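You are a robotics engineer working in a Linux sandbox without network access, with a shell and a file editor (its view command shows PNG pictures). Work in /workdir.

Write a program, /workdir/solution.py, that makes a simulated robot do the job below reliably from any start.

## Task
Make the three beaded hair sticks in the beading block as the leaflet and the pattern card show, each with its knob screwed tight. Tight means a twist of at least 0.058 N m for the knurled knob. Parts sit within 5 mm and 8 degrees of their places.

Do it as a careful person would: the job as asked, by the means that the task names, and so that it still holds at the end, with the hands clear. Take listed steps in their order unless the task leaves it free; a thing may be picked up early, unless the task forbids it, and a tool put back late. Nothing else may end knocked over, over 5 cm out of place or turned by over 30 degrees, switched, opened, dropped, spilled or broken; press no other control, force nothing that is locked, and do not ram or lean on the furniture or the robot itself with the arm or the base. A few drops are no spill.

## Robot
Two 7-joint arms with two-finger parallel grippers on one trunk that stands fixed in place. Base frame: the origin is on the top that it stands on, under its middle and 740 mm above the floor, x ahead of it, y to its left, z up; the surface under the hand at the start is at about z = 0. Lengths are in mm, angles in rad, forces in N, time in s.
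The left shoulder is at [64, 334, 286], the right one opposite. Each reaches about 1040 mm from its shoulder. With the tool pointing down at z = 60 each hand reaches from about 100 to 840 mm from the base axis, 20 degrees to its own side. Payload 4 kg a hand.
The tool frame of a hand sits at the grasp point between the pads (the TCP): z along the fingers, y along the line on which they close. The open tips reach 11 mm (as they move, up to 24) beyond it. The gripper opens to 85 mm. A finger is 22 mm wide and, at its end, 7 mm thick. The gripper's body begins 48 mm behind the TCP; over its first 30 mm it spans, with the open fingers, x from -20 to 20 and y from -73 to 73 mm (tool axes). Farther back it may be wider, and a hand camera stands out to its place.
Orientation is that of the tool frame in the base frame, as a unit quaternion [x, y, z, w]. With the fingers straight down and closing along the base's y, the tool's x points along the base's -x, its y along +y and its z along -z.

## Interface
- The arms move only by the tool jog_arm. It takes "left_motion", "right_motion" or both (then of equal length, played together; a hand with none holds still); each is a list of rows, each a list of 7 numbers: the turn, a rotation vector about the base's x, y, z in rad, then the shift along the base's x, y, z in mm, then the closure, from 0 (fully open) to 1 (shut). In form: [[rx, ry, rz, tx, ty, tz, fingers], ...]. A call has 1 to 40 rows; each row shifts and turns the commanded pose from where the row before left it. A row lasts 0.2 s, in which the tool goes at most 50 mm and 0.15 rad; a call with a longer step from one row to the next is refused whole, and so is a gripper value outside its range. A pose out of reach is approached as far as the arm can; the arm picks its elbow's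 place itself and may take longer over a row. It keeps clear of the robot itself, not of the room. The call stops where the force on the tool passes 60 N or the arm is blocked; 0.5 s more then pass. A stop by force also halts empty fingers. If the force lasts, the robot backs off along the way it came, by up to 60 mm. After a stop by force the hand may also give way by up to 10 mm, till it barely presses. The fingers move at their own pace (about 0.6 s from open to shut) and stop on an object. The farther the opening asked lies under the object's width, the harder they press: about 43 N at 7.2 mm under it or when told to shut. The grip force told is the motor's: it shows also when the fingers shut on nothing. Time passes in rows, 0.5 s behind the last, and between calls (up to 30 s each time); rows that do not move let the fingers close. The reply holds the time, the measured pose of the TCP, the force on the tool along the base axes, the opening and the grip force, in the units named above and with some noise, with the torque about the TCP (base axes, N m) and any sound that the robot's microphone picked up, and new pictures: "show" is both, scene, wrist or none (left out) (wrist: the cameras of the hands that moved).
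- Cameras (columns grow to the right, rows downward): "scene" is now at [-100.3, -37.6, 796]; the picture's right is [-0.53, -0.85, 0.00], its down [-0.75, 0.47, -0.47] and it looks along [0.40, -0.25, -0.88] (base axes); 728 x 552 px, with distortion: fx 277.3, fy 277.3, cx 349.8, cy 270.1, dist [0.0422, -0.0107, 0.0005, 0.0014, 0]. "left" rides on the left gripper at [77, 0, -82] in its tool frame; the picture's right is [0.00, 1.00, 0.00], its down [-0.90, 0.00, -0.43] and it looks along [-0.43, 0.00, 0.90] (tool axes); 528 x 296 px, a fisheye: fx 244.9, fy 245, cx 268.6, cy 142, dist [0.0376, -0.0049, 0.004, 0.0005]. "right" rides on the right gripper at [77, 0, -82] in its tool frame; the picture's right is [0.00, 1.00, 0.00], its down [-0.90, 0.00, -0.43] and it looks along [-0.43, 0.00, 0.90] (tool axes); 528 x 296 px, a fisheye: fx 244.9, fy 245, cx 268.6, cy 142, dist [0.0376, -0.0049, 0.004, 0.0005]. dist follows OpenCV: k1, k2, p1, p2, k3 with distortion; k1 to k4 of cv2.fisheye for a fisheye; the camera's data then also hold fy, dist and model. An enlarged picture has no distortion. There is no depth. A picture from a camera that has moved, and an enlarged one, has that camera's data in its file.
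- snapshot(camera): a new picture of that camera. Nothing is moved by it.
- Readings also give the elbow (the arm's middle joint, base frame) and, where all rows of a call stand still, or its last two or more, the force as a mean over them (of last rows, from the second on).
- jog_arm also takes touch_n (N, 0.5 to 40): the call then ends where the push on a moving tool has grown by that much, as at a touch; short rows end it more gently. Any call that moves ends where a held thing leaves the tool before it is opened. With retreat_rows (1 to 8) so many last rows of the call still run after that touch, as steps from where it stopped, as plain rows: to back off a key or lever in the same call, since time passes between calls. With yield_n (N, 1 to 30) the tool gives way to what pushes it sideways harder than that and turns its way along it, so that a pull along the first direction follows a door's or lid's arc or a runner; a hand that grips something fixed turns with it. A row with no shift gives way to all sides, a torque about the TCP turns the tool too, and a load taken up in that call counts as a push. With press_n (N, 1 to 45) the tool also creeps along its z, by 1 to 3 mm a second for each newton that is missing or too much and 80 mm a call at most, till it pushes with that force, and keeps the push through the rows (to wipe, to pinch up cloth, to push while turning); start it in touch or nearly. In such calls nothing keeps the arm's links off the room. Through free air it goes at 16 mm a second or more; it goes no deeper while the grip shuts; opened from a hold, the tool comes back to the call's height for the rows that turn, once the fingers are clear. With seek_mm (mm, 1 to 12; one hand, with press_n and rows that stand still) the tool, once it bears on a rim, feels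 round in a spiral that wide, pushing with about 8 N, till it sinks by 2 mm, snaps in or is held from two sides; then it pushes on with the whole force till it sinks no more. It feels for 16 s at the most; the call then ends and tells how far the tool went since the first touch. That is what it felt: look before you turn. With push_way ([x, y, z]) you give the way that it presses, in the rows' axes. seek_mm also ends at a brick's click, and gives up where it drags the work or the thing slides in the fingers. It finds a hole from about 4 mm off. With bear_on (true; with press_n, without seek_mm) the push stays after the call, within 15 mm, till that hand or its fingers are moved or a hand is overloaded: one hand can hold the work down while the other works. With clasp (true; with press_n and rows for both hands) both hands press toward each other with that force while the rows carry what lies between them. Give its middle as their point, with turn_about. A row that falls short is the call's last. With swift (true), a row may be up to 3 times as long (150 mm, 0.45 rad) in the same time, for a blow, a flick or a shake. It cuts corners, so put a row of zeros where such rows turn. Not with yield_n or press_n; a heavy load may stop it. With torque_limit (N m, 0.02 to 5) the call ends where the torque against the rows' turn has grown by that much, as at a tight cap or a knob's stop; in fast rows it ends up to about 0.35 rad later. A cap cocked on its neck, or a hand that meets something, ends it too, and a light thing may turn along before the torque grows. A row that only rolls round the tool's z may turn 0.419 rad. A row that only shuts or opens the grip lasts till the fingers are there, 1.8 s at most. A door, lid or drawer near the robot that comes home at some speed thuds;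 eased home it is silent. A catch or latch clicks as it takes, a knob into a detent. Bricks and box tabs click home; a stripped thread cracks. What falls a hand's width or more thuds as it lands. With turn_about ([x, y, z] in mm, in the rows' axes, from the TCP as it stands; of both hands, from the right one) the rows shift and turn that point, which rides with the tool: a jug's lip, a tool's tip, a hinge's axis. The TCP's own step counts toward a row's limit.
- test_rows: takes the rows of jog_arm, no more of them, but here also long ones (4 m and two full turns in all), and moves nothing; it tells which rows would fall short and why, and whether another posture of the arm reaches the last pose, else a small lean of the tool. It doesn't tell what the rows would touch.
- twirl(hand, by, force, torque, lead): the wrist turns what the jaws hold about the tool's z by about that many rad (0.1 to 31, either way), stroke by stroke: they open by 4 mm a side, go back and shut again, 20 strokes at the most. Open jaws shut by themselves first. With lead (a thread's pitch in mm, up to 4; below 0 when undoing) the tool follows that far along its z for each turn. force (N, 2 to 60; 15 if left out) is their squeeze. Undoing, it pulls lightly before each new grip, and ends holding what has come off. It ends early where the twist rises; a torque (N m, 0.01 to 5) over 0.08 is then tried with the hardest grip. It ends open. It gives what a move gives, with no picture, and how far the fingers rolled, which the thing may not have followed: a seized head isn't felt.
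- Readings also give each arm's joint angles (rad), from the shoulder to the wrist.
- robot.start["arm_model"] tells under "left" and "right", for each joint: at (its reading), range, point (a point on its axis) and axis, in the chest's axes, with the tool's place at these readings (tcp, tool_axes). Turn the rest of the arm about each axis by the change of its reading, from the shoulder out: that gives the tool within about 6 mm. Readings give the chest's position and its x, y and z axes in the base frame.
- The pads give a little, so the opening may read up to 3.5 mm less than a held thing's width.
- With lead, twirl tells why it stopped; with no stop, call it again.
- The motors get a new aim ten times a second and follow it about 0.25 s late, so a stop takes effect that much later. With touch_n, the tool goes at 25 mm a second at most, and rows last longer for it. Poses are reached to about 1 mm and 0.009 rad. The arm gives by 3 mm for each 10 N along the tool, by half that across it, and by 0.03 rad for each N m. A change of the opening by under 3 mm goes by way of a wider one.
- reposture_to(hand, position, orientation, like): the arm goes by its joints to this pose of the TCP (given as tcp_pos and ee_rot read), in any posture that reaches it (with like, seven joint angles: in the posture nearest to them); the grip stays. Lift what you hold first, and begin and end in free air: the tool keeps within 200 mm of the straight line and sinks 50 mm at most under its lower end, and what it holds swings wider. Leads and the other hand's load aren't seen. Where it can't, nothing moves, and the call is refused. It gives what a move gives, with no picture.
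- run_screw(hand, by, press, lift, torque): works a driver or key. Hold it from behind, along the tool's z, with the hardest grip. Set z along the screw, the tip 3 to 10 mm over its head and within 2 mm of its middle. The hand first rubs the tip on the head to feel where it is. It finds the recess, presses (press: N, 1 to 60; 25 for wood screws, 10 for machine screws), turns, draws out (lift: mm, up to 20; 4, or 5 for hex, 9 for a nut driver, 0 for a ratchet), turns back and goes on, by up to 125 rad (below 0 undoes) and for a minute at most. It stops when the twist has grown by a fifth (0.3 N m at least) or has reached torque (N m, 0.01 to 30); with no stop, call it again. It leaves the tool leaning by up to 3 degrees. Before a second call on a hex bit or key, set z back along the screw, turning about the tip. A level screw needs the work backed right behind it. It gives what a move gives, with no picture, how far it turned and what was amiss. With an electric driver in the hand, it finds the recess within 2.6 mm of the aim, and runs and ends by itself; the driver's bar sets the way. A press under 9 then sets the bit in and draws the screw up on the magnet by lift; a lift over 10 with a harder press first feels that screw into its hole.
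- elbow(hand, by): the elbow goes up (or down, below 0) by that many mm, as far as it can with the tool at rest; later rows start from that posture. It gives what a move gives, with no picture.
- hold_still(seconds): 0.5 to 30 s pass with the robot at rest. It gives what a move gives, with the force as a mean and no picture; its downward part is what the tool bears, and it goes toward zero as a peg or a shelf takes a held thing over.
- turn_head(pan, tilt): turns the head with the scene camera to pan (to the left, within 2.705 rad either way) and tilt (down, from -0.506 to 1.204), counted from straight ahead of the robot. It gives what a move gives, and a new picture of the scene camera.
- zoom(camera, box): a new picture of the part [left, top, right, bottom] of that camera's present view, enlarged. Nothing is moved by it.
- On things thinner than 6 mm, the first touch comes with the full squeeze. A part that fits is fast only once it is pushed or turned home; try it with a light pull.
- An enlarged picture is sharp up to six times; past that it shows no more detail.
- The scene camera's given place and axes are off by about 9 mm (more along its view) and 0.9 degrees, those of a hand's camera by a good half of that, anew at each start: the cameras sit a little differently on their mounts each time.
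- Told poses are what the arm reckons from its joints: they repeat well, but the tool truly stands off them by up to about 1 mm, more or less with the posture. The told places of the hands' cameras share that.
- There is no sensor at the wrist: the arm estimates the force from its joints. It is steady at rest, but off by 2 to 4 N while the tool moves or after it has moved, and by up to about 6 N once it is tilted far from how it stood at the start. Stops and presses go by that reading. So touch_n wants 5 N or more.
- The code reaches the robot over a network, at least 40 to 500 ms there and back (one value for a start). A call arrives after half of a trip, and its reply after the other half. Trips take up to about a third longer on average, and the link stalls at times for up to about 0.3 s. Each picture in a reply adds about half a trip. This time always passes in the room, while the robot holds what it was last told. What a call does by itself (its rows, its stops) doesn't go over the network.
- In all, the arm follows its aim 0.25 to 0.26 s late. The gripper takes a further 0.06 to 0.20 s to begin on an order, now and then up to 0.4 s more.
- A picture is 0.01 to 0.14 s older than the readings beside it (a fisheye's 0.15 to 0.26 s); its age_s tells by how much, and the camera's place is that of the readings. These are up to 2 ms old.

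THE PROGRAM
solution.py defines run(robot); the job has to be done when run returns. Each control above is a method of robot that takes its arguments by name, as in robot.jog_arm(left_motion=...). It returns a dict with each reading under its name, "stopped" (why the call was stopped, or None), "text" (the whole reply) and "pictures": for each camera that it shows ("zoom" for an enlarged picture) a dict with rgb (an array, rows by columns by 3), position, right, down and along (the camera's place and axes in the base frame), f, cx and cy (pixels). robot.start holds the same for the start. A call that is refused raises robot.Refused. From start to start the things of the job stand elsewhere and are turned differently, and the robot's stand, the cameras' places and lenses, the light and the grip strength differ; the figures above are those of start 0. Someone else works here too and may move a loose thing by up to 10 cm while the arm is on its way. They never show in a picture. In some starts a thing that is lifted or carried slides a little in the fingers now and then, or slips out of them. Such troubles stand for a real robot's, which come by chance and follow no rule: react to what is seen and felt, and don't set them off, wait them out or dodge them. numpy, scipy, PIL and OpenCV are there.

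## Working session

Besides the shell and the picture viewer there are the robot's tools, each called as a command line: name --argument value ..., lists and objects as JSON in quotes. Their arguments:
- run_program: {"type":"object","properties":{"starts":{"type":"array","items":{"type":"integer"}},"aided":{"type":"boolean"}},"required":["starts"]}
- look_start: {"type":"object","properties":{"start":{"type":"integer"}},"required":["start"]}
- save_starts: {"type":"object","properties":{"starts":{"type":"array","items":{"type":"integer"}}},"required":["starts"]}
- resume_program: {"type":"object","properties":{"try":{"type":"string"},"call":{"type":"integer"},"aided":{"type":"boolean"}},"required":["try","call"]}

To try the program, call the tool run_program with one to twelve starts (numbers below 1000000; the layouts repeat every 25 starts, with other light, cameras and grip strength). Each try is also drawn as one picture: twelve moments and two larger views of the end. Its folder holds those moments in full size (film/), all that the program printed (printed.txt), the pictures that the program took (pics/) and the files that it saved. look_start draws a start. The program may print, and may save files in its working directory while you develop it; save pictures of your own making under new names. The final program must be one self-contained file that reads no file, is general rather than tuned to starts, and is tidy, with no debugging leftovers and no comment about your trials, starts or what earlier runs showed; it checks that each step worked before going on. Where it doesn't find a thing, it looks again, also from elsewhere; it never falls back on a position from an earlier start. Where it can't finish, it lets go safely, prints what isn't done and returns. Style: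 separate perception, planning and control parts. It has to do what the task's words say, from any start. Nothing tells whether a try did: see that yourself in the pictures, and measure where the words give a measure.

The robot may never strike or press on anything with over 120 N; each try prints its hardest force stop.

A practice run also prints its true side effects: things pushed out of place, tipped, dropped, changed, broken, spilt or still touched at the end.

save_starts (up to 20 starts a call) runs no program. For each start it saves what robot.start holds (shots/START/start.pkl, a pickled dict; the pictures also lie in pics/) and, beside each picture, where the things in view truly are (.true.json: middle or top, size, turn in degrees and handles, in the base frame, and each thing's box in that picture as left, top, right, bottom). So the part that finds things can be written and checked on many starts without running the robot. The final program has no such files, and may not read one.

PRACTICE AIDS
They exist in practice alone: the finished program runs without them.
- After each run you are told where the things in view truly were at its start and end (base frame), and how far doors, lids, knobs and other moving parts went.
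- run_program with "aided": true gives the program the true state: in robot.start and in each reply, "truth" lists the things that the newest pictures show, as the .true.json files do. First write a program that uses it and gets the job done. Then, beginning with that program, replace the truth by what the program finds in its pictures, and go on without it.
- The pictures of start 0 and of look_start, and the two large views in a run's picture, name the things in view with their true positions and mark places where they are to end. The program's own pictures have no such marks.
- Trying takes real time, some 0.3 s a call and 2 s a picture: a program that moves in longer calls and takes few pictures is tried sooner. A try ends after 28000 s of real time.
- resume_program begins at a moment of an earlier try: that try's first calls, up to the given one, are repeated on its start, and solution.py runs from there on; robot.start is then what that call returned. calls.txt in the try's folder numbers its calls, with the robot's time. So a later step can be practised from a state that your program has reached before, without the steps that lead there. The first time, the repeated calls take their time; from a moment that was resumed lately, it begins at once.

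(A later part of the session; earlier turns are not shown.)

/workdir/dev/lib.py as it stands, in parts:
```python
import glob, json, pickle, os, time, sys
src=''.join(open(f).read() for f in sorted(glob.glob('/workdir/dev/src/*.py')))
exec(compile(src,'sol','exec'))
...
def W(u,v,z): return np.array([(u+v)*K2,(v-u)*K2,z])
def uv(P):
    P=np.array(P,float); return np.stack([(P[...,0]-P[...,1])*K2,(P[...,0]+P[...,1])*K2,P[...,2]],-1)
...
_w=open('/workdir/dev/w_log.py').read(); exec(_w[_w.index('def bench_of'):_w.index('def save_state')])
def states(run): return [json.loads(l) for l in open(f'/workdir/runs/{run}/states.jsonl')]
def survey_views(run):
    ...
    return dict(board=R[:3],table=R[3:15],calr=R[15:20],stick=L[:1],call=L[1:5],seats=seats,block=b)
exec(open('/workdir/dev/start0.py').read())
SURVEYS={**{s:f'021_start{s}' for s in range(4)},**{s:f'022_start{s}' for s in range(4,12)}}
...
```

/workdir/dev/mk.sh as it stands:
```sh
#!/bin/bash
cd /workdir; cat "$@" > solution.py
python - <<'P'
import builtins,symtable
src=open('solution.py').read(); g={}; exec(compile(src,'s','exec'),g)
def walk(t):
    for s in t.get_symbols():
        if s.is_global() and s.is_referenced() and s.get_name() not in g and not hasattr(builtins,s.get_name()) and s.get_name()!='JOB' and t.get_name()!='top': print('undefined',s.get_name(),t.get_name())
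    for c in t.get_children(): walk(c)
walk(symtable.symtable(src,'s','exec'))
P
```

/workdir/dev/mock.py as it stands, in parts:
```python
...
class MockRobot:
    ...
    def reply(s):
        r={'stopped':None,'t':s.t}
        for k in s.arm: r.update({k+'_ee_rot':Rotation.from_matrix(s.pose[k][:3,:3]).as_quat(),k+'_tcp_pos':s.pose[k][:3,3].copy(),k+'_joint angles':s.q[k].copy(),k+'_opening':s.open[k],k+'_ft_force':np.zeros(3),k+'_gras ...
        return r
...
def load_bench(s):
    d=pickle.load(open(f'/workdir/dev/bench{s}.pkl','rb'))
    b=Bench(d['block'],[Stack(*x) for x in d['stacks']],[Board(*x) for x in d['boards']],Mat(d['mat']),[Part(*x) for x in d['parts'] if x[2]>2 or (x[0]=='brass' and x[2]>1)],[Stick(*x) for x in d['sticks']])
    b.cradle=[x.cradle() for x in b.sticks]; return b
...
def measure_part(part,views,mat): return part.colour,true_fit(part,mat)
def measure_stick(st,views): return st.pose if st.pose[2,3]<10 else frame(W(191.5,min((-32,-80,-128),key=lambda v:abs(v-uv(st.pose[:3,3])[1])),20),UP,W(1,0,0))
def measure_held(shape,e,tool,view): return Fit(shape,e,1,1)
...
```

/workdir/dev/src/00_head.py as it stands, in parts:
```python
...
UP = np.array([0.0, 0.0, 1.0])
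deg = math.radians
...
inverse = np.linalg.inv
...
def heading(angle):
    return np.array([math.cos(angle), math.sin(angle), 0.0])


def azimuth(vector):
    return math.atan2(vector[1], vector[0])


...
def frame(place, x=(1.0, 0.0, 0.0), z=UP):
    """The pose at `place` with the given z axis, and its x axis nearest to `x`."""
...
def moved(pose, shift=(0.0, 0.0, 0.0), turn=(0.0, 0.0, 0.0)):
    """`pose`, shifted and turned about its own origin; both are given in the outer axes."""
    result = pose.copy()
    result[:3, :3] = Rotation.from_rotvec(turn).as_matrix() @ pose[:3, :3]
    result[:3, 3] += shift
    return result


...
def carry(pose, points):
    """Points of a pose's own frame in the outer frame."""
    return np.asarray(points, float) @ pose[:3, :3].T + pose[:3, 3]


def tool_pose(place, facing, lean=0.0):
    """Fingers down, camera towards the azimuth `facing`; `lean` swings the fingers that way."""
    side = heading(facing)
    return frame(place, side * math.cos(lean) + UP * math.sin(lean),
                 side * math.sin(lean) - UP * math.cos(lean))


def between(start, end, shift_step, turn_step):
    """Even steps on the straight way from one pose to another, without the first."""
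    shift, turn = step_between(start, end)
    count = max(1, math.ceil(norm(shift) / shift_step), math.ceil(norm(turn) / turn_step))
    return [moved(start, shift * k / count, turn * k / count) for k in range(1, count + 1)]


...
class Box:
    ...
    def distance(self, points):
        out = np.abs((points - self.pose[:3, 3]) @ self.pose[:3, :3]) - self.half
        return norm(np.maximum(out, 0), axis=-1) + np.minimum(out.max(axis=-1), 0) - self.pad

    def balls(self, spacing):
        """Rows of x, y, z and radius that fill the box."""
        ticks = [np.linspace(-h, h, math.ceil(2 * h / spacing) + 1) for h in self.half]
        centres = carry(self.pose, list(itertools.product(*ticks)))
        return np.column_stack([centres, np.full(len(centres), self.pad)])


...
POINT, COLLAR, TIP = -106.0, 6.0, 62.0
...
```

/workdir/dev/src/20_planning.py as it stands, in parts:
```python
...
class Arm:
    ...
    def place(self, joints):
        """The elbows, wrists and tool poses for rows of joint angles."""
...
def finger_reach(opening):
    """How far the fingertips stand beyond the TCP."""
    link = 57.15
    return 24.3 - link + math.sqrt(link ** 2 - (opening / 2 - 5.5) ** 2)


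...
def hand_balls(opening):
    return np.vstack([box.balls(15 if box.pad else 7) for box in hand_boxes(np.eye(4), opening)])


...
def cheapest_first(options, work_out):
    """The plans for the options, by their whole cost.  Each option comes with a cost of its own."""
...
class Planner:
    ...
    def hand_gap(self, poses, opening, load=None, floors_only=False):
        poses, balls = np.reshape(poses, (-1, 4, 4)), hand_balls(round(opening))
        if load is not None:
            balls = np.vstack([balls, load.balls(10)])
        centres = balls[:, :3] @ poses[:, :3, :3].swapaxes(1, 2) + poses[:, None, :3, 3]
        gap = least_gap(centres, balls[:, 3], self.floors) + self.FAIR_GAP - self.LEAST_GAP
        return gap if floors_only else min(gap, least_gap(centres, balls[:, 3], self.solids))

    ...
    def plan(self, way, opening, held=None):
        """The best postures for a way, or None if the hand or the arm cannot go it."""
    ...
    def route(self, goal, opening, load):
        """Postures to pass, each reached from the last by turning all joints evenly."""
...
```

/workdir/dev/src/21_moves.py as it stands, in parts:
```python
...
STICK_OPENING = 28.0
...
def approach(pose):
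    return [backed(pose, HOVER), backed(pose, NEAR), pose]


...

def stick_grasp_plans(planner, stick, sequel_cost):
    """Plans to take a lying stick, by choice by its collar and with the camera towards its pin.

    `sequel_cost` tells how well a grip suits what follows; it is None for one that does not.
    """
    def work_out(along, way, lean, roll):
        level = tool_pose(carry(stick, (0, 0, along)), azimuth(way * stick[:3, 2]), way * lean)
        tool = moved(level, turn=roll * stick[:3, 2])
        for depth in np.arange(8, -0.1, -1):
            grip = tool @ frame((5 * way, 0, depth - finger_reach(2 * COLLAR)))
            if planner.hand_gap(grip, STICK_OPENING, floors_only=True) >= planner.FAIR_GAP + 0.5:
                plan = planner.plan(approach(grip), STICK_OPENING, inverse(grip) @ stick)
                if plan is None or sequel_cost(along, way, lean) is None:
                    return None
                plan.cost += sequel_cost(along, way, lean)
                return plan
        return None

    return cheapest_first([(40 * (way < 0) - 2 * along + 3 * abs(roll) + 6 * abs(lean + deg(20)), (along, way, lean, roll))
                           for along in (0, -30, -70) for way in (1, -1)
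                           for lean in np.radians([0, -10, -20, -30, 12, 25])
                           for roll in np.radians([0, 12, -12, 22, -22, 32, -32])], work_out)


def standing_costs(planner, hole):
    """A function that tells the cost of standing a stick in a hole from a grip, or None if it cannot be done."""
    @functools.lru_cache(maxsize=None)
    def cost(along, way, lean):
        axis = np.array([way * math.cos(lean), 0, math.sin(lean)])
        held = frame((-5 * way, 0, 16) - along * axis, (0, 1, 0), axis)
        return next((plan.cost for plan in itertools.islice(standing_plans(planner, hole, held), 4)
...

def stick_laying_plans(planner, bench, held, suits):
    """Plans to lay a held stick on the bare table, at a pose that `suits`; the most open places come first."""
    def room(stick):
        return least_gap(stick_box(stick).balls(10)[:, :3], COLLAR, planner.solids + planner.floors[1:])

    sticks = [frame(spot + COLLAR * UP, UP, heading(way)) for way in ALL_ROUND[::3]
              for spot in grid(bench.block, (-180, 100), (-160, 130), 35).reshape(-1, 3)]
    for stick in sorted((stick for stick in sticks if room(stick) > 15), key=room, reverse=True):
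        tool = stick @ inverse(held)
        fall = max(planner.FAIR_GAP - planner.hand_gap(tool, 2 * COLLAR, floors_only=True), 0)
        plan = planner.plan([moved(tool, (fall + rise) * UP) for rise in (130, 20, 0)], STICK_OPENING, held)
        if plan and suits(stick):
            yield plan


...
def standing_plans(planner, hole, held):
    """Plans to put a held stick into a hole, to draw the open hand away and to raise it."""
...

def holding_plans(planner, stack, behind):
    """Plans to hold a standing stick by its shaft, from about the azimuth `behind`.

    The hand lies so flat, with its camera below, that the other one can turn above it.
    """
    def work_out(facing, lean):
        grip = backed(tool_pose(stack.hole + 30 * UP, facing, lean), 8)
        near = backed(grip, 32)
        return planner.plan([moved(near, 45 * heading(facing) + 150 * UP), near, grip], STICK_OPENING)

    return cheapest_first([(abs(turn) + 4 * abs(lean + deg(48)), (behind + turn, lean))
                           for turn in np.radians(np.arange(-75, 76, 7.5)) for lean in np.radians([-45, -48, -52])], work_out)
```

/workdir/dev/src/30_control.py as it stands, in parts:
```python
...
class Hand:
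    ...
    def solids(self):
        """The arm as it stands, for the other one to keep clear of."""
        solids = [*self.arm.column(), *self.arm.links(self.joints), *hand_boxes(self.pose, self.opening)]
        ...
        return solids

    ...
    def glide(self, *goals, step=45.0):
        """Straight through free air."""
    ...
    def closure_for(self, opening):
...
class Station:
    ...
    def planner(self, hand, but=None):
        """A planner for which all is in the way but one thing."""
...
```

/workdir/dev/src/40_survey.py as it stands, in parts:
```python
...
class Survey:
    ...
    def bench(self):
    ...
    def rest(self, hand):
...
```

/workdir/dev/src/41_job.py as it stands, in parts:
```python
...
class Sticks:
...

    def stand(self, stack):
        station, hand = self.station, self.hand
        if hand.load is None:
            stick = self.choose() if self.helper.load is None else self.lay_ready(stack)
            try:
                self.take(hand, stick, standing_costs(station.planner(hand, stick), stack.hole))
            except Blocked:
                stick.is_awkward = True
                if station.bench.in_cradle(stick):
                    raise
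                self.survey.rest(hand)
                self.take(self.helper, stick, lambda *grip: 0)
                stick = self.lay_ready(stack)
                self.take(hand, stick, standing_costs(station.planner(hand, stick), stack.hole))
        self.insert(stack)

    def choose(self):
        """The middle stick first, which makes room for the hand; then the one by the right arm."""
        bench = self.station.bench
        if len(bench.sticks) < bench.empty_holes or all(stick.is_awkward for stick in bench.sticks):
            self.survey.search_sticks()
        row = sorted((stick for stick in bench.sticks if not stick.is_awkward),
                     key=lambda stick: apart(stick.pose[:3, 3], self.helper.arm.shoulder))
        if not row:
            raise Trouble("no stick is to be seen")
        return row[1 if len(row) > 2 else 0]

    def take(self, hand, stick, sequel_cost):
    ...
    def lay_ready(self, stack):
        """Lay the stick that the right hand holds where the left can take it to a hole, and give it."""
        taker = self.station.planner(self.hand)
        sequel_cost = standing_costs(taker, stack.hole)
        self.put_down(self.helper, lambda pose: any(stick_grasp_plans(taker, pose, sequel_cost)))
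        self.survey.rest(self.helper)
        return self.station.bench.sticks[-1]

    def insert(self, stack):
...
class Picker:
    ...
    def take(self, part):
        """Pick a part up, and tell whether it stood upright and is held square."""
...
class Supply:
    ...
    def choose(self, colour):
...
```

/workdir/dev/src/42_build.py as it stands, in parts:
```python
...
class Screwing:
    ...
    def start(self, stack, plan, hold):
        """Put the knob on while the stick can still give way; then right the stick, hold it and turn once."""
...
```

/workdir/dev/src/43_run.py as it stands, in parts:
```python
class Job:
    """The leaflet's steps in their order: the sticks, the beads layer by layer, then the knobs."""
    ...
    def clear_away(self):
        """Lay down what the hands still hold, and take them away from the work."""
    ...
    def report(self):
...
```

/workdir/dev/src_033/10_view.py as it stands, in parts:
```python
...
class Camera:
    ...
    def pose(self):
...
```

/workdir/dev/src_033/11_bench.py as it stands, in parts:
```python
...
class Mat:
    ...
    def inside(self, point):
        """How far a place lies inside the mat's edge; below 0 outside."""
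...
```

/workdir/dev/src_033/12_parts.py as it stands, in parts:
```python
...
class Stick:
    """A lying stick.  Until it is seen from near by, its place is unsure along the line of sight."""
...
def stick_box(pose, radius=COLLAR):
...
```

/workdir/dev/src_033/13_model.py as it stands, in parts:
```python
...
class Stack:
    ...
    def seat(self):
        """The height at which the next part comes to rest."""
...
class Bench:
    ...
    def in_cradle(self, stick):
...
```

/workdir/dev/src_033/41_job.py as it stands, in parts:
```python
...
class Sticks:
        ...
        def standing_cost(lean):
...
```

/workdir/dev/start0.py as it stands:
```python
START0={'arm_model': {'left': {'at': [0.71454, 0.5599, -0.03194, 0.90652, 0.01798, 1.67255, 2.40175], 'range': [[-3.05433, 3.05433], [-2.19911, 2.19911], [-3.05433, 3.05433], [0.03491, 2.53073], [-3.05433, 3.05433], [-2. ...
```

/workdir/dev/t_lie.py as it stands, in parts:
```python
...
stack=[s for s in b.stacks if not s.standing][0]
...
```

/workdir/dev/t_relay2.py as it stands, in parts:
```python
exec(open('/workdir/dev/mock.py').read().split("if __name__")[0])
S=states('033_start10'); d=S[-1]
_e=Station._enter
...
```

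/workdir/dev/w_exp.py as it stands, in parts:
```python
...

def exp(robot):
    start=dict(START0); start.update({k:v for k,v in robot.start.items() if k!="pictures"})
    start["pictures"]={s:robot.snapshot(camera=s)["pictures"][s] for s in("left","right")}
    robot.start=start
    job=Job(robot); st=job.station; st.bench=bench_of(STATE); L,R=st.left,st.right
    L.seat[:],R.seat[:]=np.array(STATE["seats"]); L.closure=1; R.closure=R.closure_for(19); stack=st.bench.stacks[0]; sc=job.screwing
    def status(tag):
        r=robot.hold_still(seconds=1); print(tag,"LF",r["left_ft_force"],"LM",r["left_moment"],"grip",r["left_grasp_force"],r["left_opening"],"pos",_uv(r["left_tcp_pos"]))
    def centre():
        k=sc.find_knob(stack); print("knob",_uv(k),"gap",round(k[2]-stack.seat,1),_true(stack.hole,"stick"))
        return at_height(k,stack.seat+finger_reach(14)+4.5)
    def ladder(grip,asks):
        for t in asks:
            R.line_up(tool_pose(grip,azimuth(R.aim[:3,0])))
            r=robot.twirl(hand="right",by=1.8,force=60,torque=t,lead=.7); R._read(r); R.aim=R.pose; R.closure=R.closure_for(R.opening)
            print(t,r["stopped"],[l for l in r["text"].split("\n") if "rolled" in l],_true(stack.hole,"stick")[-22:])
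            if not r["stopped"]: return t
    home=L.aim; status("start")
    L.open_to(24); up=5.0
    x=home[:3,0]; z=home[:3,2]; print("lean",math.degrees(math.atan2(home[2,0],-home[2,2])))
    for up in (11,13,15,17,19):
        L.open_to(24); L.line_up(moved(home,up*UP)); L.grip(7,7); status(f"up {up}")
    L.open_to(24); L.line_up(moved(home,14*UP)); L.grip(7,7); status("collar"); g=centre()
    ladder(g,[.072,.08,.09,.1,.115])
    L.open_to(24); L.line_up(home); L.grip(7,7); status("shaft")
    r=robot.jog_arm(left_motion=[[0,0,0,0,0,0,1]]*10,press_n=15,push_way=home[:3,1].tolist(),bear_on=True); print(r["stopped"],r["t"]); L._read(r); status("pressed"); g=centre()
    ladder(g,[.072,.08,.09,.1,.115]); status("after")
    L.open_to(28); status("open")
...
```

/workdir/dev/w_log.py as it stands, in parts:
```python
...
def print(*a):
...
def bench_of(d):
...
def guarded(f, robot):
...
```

```bash
cd /workdir; sed -i "s#glob.glob('/workdir/dev/src/\*.py')#glob.glob('/workdir/dev/'+os.environ.get('SRC','src')+'/*.py')#" dev/lib.py; SRC=src_033 python dev/t_sticks.py 6 2>&1 | cut -c1-260 | head -8; cat > dev/t_6.py <<'E'
exec(open('/workdir/dev/mock.py').read().split("if __name__")[0])
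for L in map(int,sys.argv[1:]):
    b=load_bench(L)
    robot=MockRobot(); job=Job(robot); job.station.bench=b; st=job.station
    for h in(st.left,st.right): h.glide(moved(h.aim,40*UP)); job.survey.rest(h)
    print(L,[uv(s.pose[:3,3]).round(1).tolist() for s in b.sticks],[(p.colour,uv(p.place).round().tolist()) for p in b.parts if uv(p.place)[0]<330])
    stick=min(b.sticks,key=lambda s:uv(s.pose[:3,3])[1]); b.sticks=[stick]; stick.pose=measure_stick(stick,[])
    pl=st.planner(st.left,stick); print(' in cradle',b.in_cradle(stick))
    for lean in (0,-10,-20,-30):
      row=[]
      for roll in (0,12,-12,22,-22,32,-32):
        level=tool_pose(stick.pose[:3,3],azimuth(stick.pose[:3,2]),deg(lean)); tool=moved(level,turn=deg(roll)*stick.pose[:3,2]); grip=tool@frame((5,0,8-finger_reach(12)))
        p=pl.plan(approach(grip),28); poses=[approach(grip)[0]]+between(approach(grip)[0],grip,25,1)
        row.append(f"{pl.hand_gap(poses,28):5.1f}/{'-' if p is None else round(p.cost)}")
      print('  ',lean,row)
E
python dev/t_6.py 6 0
```

```text
== layout 6
  stand 504  36s | take:f-0 l-10 c6 g8 z35 6s | take:f-0 l-10 c5 g8 z35 1s | take:f-0 l-10 c5 g8 z35 1s | insert:f-15 l80 c2 g40 z117 11s | insert:f-15 l80 c1 g40 z117 1s 
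trying again: the left hand has no way to where it is needed
  stand 429  42s | take:f-1 l-19 c5 g9 z36 10s [cpu1.6] | take:BLOCKED[0.1] | take:f0 l-20 c4 g9 z34 2s | take:f-0 l-20 c3 g9 z34 1s | take:f-0 l-20 c3 g9 z34 1s | insert:f-23 l70 c3 g40 z119 12s | insert:f-23 l70 c1 g40 z119 1s 
  stand 354  39s | go_to:f0 l0 c2 g40 z430 10s | go_to:f-90 l0 c1 g40 z330 4s | go_to:f-90 l0 c1 g40 z330 4s | go_to:f90 l0 c3 g40 z330 10s | go_to:f90 l0 c1 g40 z330 4s | go_to:f-90 l-35 c2 g40 z200 6s | go_to:BLOCKED[0.0] 
Traceback (most recent call last):
  File "/workdir/dev/t_sticks.py", line 12, in <module>
    try: only_sticks(load_bench(s))
6 [[185.7, -132.7, 7.8], [192.0, -31.3, 20.0], [191.9, -79.5, 19.4]] []
 in cradle True
   0 ['-42.0/-', '-57.7/-', ' -3.2/-', '-54.2/-', ' -1.0/-', '-49.3/-', ' -3.8/-']
   -10 ['-43.0/-', '-72.8/-', ' -6.7/-', '-58.3/-', ' -3.3/-', '-48.9/-', ' -5.9/-']
   -20 ['-54.0/-', '-82.1/-', '-18.2/-', '-81.2/-', ' -5.5/-', '-60.0/-', ' -7.9/-']
   -30 ['-48.5/-', '-59.2/-', '-26.9/-', '-81.0/-', '-10.2/-', '-83.6/-', ' -9.6/-']
0 [[193.7, -31.8, 20.7], [194.1, -79.4, 20.5], [192.8, -127.1, 20.3]] [('red', [293.0, -111.0, 7.0])]
 in cradle True
   0 ['-41.3/-', '-59.5/-', ' -0.6/-', '-56.8/-', ' 11.5/2', '-51.5/-', '  8.6/2']
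   -10 ['-41.5/-', '-74.0/-', ' -3.1/-', '-59.5/-', '  9.0/2', '-50.8/-', '  6.4/2']
   -20 ['-56.2/-', '-81.7/-', '-17.7/-', '-83.2/-', '  1.7/8', '-61.0/-', '  4.4/4']
   -30 ['-48.8/-', '-60.0/-', '-25.6/-', '-80.3/-', ' -9.9/-', '-83.8/-', '  2.7/6']
```

```bash
cd /workdir; cat >> dev/t_6.py <<'E'
    level=tool_pose(stick.pose[:3,3],azimuth(stick.pose[:3,2]),deg(-10)); tool=moved(level,turn=deg(-22)*stick.pose[:3,2]); grip=tool@frame((5,0,8-finger_reach(12)))
    poses=np.array([approach(grip)[0]]+between(approach(grip)[0],grip,25,1)); balls=hand_balls(28)
    C=(balls[:,:3]@poses[:,:3,:3].swapaxes(1,2)+poses[:,None,:3,3])
    R=sorted([(float((s.distance(C)-balls[:,3]).min()),i) for i,s in enumerate(pl.solids)])[:3]
    for g,i in R: s=pl.solids[i]; print('   ',round(g,1),i,uv(s.pose[:3,3]),s.half,s.pad)
    print('   right at',uv(st.right.pose[:3,3]),st.right.joints)
E
python dev/t_6.py 6 0 | grep -v "\['"
```

```text
6 [[185.7, -132.7, 7.8], [192.0, -31.3, 20.0], [191.9, -79.5, 19.4]] []
 in cradle True
    14.9 41 [ 275.77 -191.06  142.95] [  0.     0.   142.95] 46.5
    23.4 42 [ 275.77 -191.06  242.95] [ 0.    0.   42.95] 52
    35.0 57 [429.5  -39.67  25.17] [110.  22.  25.] 0.5
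   right at [ 549.61 -189.58  240.17] [-1.3   0.16  0.    2.08 -0.48  1.22 -0.82]
0 [[193.7, -31.8, 20.7], [194.1, -79.4, 20.5], [192.8, -127.1, 20.3]] [('red', [293.0, -111.0, 7.0])]
 in cradle True
    14.2 41 [ 275.77 -191.06  142.95] [  0.     0.   142.95] 46.5
    20.7 42 [ 275.77 -191.06  242.95] [ 0.    0.   42.95] 52
    33.5 57 [430.74 -40.34  24.97] [110.  22.  25.] 0.5
   right at [ 550.8  -190.29  239.97] [-1.3   0.16  0.    2.07 -0.48  1.22 -0.82]
```

```bash
cd /workdir; sed -i 's/return st.pose if st.pose\[2,3\]<10 else/return st.pose if uv(st.pose[:3,3])[0]>215 else/' dev/mock.py; (python dev/t_sticks.py 6 7 8 > dev/o1.txt 2>&1 &); python dev/t_sticks.py 9 10 11 > dev/o2.txt 2>&1; sleep 5; cat dev/o1.txt dev/o2.txt | cut -c1-200 | grep -v "^  stand.*insert:f-[0-9]* l[78]0 c[0-9] g[0-9]* z1[12][0-9] 1s $"
cat > dev/t_relay3.py <<'E'
exec(open('/workdir/dev/mock.py').read().split("if __name__")[0])
S=states('033_start10'); d=S[-1]
b=bench_of(d)
robot=MockRobot()
for k,q in zip(('left','right'),d['joints']): robot.q[k]=np.array(q); robot.pose[k]=robot.arm[k].place(robot.q[k])[2][0]
robot.open={'left':28.,'right':60.}; robot.start.update(robot.reply())
job=Job(robot); st=job.station; st.bench=b
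job.survey.rest(st.left); job.survey.rest(st.right)
b.sticks=[]
for (u,v,a) in [(472,-234,-91),(369,-216,34),(368,-277,-83),(482,-103,20),(649,107,50)]:
  for z in (20,6):
    P=W(u,v,z); stick=Stick(frame(P,UP,heading(deg(a-45))),P+300*UP); pl=st.planner(st.right,stick)
    print(u,v,z,[round(float(p.cost)) for p in itertools.islice(stick_grasp_plans(pl,stick.pose,lambda *a:0),4)], 'mat',round(float(b.mat.inside(P))))
E
python dev/t_relay3.py
```

```text
== layout 6
  cpu 11
== layout 7
  cpu 10
== layout 8
  cpu 9
== layout 9
  cpu 10
== layout 10
  cpu 9
== layout 11
  cpu 8
472 -234 20 [2, 2, 3, 3] mat -122
472 -234 6 [] mat -122
369 -216 20 [4, 4, 4, 4] mat -225
369 -216 6 [] mat -225
368 -277 20 [3, 3, 3, 3] mat -226
368 -277 6 [] mat -226
482 -103 20 [4, 4, 5, 6] mat -112
482 -103 6 [] mat -112
649 107 20 [13, 15, 54, 56] mat -122
649 107 6 [] mat -122
```

```bash
cd /workdir; python - <<'E'
p='/workdir/dev/src/21_moves.py'; s=open(p).read()
a=s.index('def stick_grasp_plans'); b=s.index('def stick_laying_plans')
s=s[:a]+'''def stick_grasp_plans(planner, stick, sequel_cost):
    """Plans to take a lying stick, by choice by its collar and with the camera towards its pin.

    The fingers keep beside the cradle; on the table they take it with their lower corner.
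    `sequel_cost` tells how a pose in the fingers suits what follows; it is None for one that does not.
    """
    is_raised, sequels = stick[2, 3] > 2 * COLLAR, {}

    def work_out(along, way, lean, roll):
        level = tool_pose(carry(stick, (0, 0, along)), azimuth(way * stick[:3, 2]), way * lean)
        tool, offset = moved(level, turn=roll * stick[:3, 2]), 5 if is_raised else 6 * np.sign(lean)
        for depth in np.arange(8, 1.4, -0.5):
            grip = tool @ frame((way * offset, 0, depth - finger_reach(2 * COLLAR)))
            if planner.hand_gap(grip, STICK_OPENING, floors_only=True) >= planner.FAIR_GAP + 0.5:
                plan = planner.plan(approach(grip), STICK_OPENING, inverse(grip) @ stick)
                if plan and (along, way, lean) not in sequels:
                    sequels[along, way, lean] = sequel_cost(plan.held)
                if plan is None or sequels[along, way, lean] is None:
                    return None
                plan.cost += sequels[along, way, lean] + 2 * max(4 - depth, 0)
                return plan
        return None

    return cheapest_first([(40 * (way < 0) - 2 * along + 3 * abs(roll) + 6 * abs(lean + deg(20)), (along, way, lean, roll))
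                           for along in ((0,) if is_raised else (0, -24, -70)) for way in (1, -1)
                           for lean in np.radians([0, -10, -20, -30, 12, 25])
                           for roll in np.radians([0, 12, -12, 22, -22, 32, -32])], work_out)


'''+s[b:]
a=s.index('def holding_plans')
s=s[:a]+'''def standing_cost(planner, hole, held):
    """The cost of taking a held stick to a hole and standing it there, or None if that cannot be done."""
    return next((plan.cost for plan in itertools.islice(standing_plans(planner, hole, held), 4)
                 if planner.route(plan.joints[0], 2 * COLLAR, stick_box(held))), None)


'''+s[a:]
open(p,'w').write(s)

p='/workdir/dev/src/41_job.py'; s=open(p).read()
a=s.index('    def stand(self, stack):'); b=s.index('    def choose(self):\n        """The middle stick')
s=s[:a]+'''    def stand(self, stack):
        station, hand = self.station, self.hand
        if hand.load is None:
            stick = self.choose() if self.helper.load is None else self.lay_ready(stack)
            try:
                self.take(hand, stick, self.cost_of_standing(stack, stick))
            except Blocked:
                stick.is_awkward = True
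                if station.bench.in_cradle(stick):
                    raise
                self.survey.rest(hand)
                self.take(self.helper, stick, lambda held: 0)
                stick = self.lay_ready(stack)
                self.take(hand, stick, self.cost_of_standing(stack, stick))
        self.insert(stack)

    def cost_of_standing(self, stack, stick=None):
        return functools.partial(standing_cost, self.station.planner(self.hand, stick), stack.hole)

'''+s[b:]
s=s.replace('''        taker = self.station.planner(self.hand)
        sequel_cost = standing_costs(taker, stack.hole)
''','''        taker, sequel_cost = self.station.planner(self.hand), self.cost_of_standing(stack)
''')
open(p,'w').write(s)
E
sed -i 's/^sc=standing_costs.*/sc=functools.partial(standing_cost,st.planner(st.left),stack.hole)/; /^print({(a,w,l)/d' dev/t_lie.py
python dev/t_relay3.py; (python dev/t_relay.py 1 > dev/o1.txt 2>&1 &) ; python dev/t_relay.py 0 | cut -c1-420; sleep 20; cut -c1-420 dev/o1.txt
```

```text
472 -234 20 [2, 2, 3, 3] mat -122
472 -234 6 [7, 50, 61, 104] mat -122
369 -216 20 [4, 4, 6, 6] mat -225
369 -216 6 [] mat -225
368 -277 20 [3, 3, 3, 3] mat -226
368 -277 6 [7, 51] mat -226
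482 -103 20 [4, 4, 6, 7] mat -112
482 -103 6 [] mat -112
649 107 20 [13, 16, 55, 56] mat -122
649 107 6 [] mat -122
[611.  28.   7.] ok 15 take:BLOCKED[1.6] | go_to:f0 l0 c2 g40 z430 10s | take:f18 l-20 c2 g14 z34 5s | take:f18 l-20 c2 g9 z28 1s | take:f18 l-10 c2 g9 z27 1s | put_down:f180 l-10 c2 g9 z27 6s [cpu3.1] | go_to:f-90 l-35 c2 g40 z200 8s | take:f180 l-20 c6 g14 z34 9s [cpu2.9] | take:f180 l-20 c5 g9 z28 1s [cpu2.8] | take:f180 l-20 c5 g9 z28 1s [cpu3.0] | insert:f-38 l70 c2 g40 z110 8s | insert:f-38 l70 c1 g40 z110 1s s
[257.  45.   6.] ok 11 take:f14 l-20 c4 g9 z34 11s [cpu3.1] | take:f14 l-20 c5 g8 z29 1s [cpu3.5] | take:f14 l-20 c5 g8 z29 1s [cpu3.2] | go_to:f-90 l-35 c0 g40 z200 2s | insert:f-38 l70 c3 g40 z111 12s | insert:f-38 l70 c1 g40 z111 1s set()
[459.  76.   6.] ok 19 take:BLOCKED[3.5] | go_to:f0 l0 c2 g40 z430 10s | take:f21 l-20 c2 g14 z34 7s | take:f21 l-10 c3 g9 z28 4s | take:f21 l-10 c3 g9 z28 1s | put_down:f180 l-10 c3 g9 z28 7s [cpu4.4] | go_to:f-90 l-35 c2 g40 z200 9s | take:f180 l-20 c6 g14 z34 9s [cpu3.3] | take:f180 l-20 c6 g9 z28 1s [cpu3.3] | take:f180 l-20 c6 g9 z28 1s [cpu3.3] | insert:f-38 l70 c2 g40 z111 8s | insert:f-38 l70 c1 g40 z111 1s s
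[286.  53.   6.] ok 12 take:f-32 l-10 c7 g10 z35 11s [cpu2.9] | take:f-32 l-10 c9 g9 z28 1s [cpu3.4] | take:f-32 l-10 c9 g9 z28 1s [cpu3.4] | go_to:f-90 l-35 c0 g40 z200 2s | insert:f-30 l80 c8 g9 z107 13s | insert:f-30 l80 c5 g9 z107 1s set()
[ 395. -220.    6.] ok 19 take:BLOCKED[0.8] | go_to:f0 l0 c2 g40 z430 10s | take:f-153 l-10 c6 g9 z35 5s | take:f-153 l25 c60 g9 z28 7s | take:f-153 l25 c59 g9 z28 1s | put_down:f180 l25 c5 g9 z28 20s [cpu6.3] | go_to:f-90 l-35 c3 g40 z200 11s | take:f180 l-20 c6 g14 z34 9s [cpu3.1] | take:f180 l-20 c6 g9 z28 1s [cpu3.0] | take:f180 l-20 c6 g9 z28 1s [cpu3.8] | insert:f-38 l70 c2 g40 z111 8s | insert:f-38 l70 c1 g40 
[ 424. -201.    6.] the right hand has no way to where it is needed 3 take:f-102 l20 c50 g10 z33 9s [cpu1.6] | take:BLOCKED[0.8] | go_to:f0 l0 c2 g40 z430 7s | take:f78 l-10 c5 g9 z34 7s | take:BLOCKED[0.7] set()
[336.  97.   6.] ok 13 take:f176 l-20 c4 g8 z34 10s [cpu4.2] | take:f176 l-20 c6 g5 z29 1s [cpu4.4] | take:f176 l-20 c7 g5 z29 1s [cpu3.8] | go_to:f-90 l-35 c0 g40 z200 2s | insert:f-38 l70 c2 g40 z111 8s | insert:f-38 l70 c1 g40 z111 1s set()
[649. 107.   6.] the right hand has no way to where it is needed 3 take:BLOCKED[1.6] | go_to:f0 l0 c2 g40 z430 10s | take:f50 l12 c13 g2 z36 7s | take:BLOCKED[1.0] set()
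[314. 109.   6.] the right hand has no way to where it is needed 24 take:f5 l-10 c11 g3 z35 12s [cpu2.3] | take:BLOCKED[3.3] | go_to:f0 l0 c1 g40 z430 6s | take:f5 l-20 c5 g5 z35 7s | take:f5 l-10 c149 g3 z28 7s | take:f5 l0 c148 g3 z26 1s | put_down:BLOCKED[16.8] set()
[ 482. -103.    6.] the right hand has no way to where it is needed 2 take:BLOCKED[0.4] | go_to:f0 l0 c2 g40 z430 10s | take:f20 l-10 c4 g9 z34 6s | take:BLOCKED[1.0] set()
[267.  13.   6.] the right hand has no way to where it is needed 8 take:BLOCKED[4.5] | go_to:f0 l0 c2 g40 z430 10s | take:BLOCKED[3.3] set()
[278.  57.   6.] ok 11 take:f69 l-10 c8 g10 z35 11s [cpu2.0] | take:f69 l-10 c9 g9 z28 4s [cpu3.4] | take:f69 l-10 c9 g9 z28 1s [cpu3.9] | go_to:f-90 l-35 c0 g40 z200 2s | insert:f-30 l80 c7 g9 z107 12s | insert:f-30 l80 c5 g9 z107 1s set()
```

```bash
cd /workdir; cat > dev/mkres.py <<'E'
import json,sys
run,index,code=sys.argv[1],int(sys.argv[2]),sys.argv[3]
d=[json.loads(l) for l in open(f'/workdir/runs/{run}/states.jsonl')][index]
print('state at call',d['call'],file=sys.stderr)
print('\nSTATE='+repr(d)); print(open('/workdir/dev/start0.py').read())
print('''
def exp(robot):
    start=dict(START0); start.update({k:v for k,v in robot.start.items() if k!="pictures"})
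    start["pictures"]={s:robot.snapshot(camera=s)["pictures"][s] for s in("left","right")}
    robot.start=start
    job=Job(robot); st=job.station; st.bench=b=bench_of(STATE); L,R=st.left,st.right
    L.seat[:],R.seat[:]=np.array(STATE["seats"]); L.closure=L.closure_for(L.opening); R.closure=R.closure_for(R.opening)
    try:
'''+''.join('        '+l+'\n' for l in code.split('\n'))+'''    except Trouble as e: print("giving up",e)
    job.clear_away(); job.report()
def run(robot): guarded(exp, robot)
''')
E
python dev/mkres.py 033_start10 1 'b.sticks=[s for s in b.sticks if _uv(s.pose[:3,3])[1]>-60]
for stack in sorted(b.stacks,key=lambda s:-apart(s.hole,L.arm.shoulder))[1:]: persist(st,functools.partial(job.sticks.stand,stack),8)' > dev/w_res.py; dev/mk.sh dev/src/*.py dev/w_log.py dev/w_res.py
```

```text
state at call 100
```

resume_program --try "033_start10" --call 118 --aided true

```text
start 10: the program ran to its end; ended at 467 s after 113 calls; force stops 0; side effects: none; picture: runs/034_start10/film.png
truly, at the start (base frame, mm): hair stick middle [29.0, -210.0, 20.0], turned 45.0 degrees; cube bead middle [148.0, -337.0, 7.0], turned -152.0 degrees; disc bead middle [462.0, -384.0, 5.0], turned 54.0 degrees; barrel bead middle [454.0, -504.0, 15.0], turned -67.0 degrees; hexagon bead middle [208.0, -364.0, 6.0], turned 151.0 degrees; hair stick middle [63.0, -176.0, 20.0], turned 45.0 degrees; barrel bead middle [364.0, -698.0, 7.0], turned -101.0 degrees; hexagon bead middle [400.0, -728.0, 6.0], turned 154.0 degrees; cube bead middle [225.0, -493.0, 7.0], turned 50.0 degrees; disc bead middle [272.0, -482.0, 5.0], turned -56.0 degrees; hair stick middle [97.0, -142.0, 20.0], turned 45.0 degrees; disc bead middle [526.0, -404.0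, 5.0], turned -13.0 degrees; cube bead middle [205.0, -199.0, 7.0], turned 61.0 degrees; hexagon bead middle [270.0, -572.0, 6.0], turned -55.0 degrees; barrel bead middle [293.0, -443.0, 7.0], turned -54.0 degrees; knurled knob middle [633.0, -477.0, 8.0], turned -23.0 degrees
truly, at the end (base frame, mm): hair stick middle [223.0, -277.0, 89.0], turned 116.0 degrees; cube bead middle [148.0, -337.0, 7.0], turned -152.0 degrees; disc bead middle [472.0, -361.0, 5.0], turned 79.0 degrees; barrel bead middle [454.0, -504.0, 15.0], turned -67.0 degrees; hexagon bead middle [208.0, -364.0, 6.0], turned 151.0 degrees; hair stick middle [329.0, -385.0, 89.0], turned -34.0 degrees; barrel bead middle [364.0, -698.0, 7.0], turned -101.0 degrees; hexagon bead middle [400.0, -728.0, 6.0], turned 154.0 degrees; cube bead middle [225.0, -493.0, 7.0], turned 50.0 degrees; disc bead middle [272.0, -482.0, 5.0], turned -56.0 degrees; hair stick middle [276.0, -333.0, 89.0], turned -51.0 degrees; disc bead middle [526.0, -404.0, 5.0], turned -13.0 degrees; cube bead middle [205.0, -199.0, 7.0], turned 61.0 degrees; hexagon bead middle [270.0, -572.0, 6.0], turned -55.0 degrees; barrel bead middle [293.0, -443.0, 7.0], turned -54.0 degrees; knurled knob middle [633.0, -477.0, 8.0], turned -23.0 degrees
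stick 1 is not done: the teal bead is not on, the white bead is not on, the pink bead is not on, the yellow bead is not on, its knob is not tight
stick 2 is not done: the purple bead is not on, the yellow bead is not on, the teal bead is not on, the red bead is not on, its knob is not tight
stick 3 is not done: the white bead is not on, the blue bead is not on, the green bead is not on, the pink bead is not on, its knob is not tight
```

```bash
cd /workdir; grep -n "PRINT\|STEP\|grip<\|put_down\|measure_held_stick\|goes_in\|STOP\|REFUS" runs/034_start10/log.txt | cut -c1-250
```

```text
3:==== STEP stand [array([429.9, -40. ,  50. ])] t 0
59:  40 t= 307.4 cpu= 0.0 jog_a l [1] [201.3 -31.9  33.7] o=12.0 g=36 F=[0.1 1.1 0.1] grip<pick_up<take<stand
69:      * measure_held_stick (array([-5.,  0., 16.]), [0.935, 0.0, -0.354], 'q=0.38 at=[-5.  -0.1 16.5] axis=[0.938, -0.001, -0.348]', array([430.4, -39.7, 152.4]), 'TRUE hair stick [430.6 -40.3 152. ] tilt 1 yaw -51.0')
72:  52 t= 330.8 cpu= 0.0 jog_a l [16, 10] [417.1 -35.  129.4] o=12.0 g=37 F=[1.  0.  2.4] feel_to<goes_in<insert<stand
73:  53 t= 333.1 cpu= 0.0 jog_a l [7, 10] [417.5 -34.9 121.7] o=12.0 g=37 F=[0.1 0.1 5. ] feel_to<goes_in<insert<stand
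76:==== STEP stand [array([354.9, -40.1,  50. ])] t 336.7
94:  71 t= 368.8 cpu= 0.0 jog_a r [1] [607.5  27.3  27.9] o=12.0 g=37 F=[ 0.1 -2.9 -2.3] grip<pick_up<take<stand
96:  73 t= 378.6 cpu= 3.0 repos r [] [252.2  79.6 158.3] o=12.0 g=37 F=[-1.5 -2.1 -1. ] q=[0.44, 0.27, -0.76, 2.22, 0.48, 0.86, 0.83] dq=0.03 reach<put_down<lay_ready<stand
97:  74 t= 378.6 cpu= 0.0 test_ r [2] reach<put_down<lay_ready<stand
98:  75 t= 380.5 cpu= 0.0 jog_a r [3] [251.5  80.1  47.7] o=12.0 g=37 F=[-0.2 -0.1 -1.7] glide<reach<put_down<lay_ready<stand
99:  76 t= 383.6 cpu= 0.0 jog_a r [10, 6] [252.3  79.8  27.9] o=12.0 g=37 F=[-0.3 -1.6  2.5] feel_to<put_down<lay_ready<stand
100:  77 t= 385.0 cpu= 0.0 jog_a r [1] [252.4  79.9  28.1] o=27.6 g=0 F=[-0.2 -1.8  2.7] open_to<put_down<lay_ready<stand
101:  78 t= 387.1 cpu= 0.0 jog_a r [6] [251.7  79.6 158.7] o=27.6 g=0 F=[-1.  -0.7 -3. ] glide<put_down<lay_ready<stand
119:  94 t= 426.0 cpu= 0.0 jog_a l [1] [247.5  79.5  28.1] o=12.0 g=37 F=[0.9 0.5 1.6] grip<pick_up<take<stand
121:   REFUSED reposture_to left reach<insert<stand [395.5  12.9 545.5] [0.93, 0.12, -0.34, 1.89, -0.23, -0.37, 0.78] it found no way there; nothing moved
131:      * measure_held_stick (array([ 5.6, -0. , 21.2]), [0.93, -0.0, -0.367], 'q=0.55 at=[ 5.4  0.  22.2] axis=[0.933, 0.001, -0.359]', array([355.9, -40.6, 151.4]), 'TRUE hair stick [355.7 -40.3 153. ] tilt 0 yaw 115.0')
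134: 107 t= 450.2 cpu= 0.0 jog_a l [16, 10] [335.5 -28.3 122.6] o=12.0 g=36 F=[-0.2 -0.3  1.7] feel_to<goes_in<insert<stand
135: 108 t= 452.5 cpu= 0.0 jog_a l [7, 10] [335.3 -28.3 113. ] o=12.0 g=37 F=[-0.1 -0.1  4.4] feel_to<goes_in<insert<stand
140:PRINT stick 1 is not done: the teal bead is not on, the white bead is not on, the pink bead is not on, the yellow bead is not on, its knob is not tight
141:PRINT stick 2 is not done: the purple bead is not on, the yellow bead is not on, the teal bead is not on, the red bead is not on, its knob is not tight
142:PRINT stick 3 is not done: the white bead is not on, the blue bead is not on, the green bead is not on, the pink bead is not on, its knob is not tight
```

```bash
cd /workdir; sed -e '/rng = np.random/d; /for step, kind in zip/d; /self.todo\[int(rng.integers(16/d; s/self.todo = {int(rng.*/self.todo = {16: "descent", 18: "carry"}/' dev/w_inj.py > dev/w_inj2.py; sed -n 1,9p dev/w_inj2.py; dev/mk.sh dev/src/*.py dev/w_log.py dev/w_inj2.py; (python dev/mock.py q 3 4 > dev/o1.txt 2>&1 &); python dev/mock.py q 5 6 2>&1 | cut -c1-400; sleep 15; cut -c1-400 dev/o1.txt
```

```text
# ---- injected drops
class Dropping(Proxy):
    def __init__(self, robot):
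        Proxy.__init__(self, robot)
        self.todo = {16: "descent", 18: "carry"}
        log("SCHEDULE", self.todo)
    def __getattr__(self, name):
        f = Proxy.__getattr__(self, name)
== layout 5
   sim 981 cpu 59
== layout 6
   sim 1008 cpu 71
```

```bash
cd /workdir; sleep 30; cut -c1-400 dev/o1.txt; pgrep -af mock.py
```

```text
== layout 3
   sim 1011 cpu 67
== layout 4
   sim 1077 cpu 81
```

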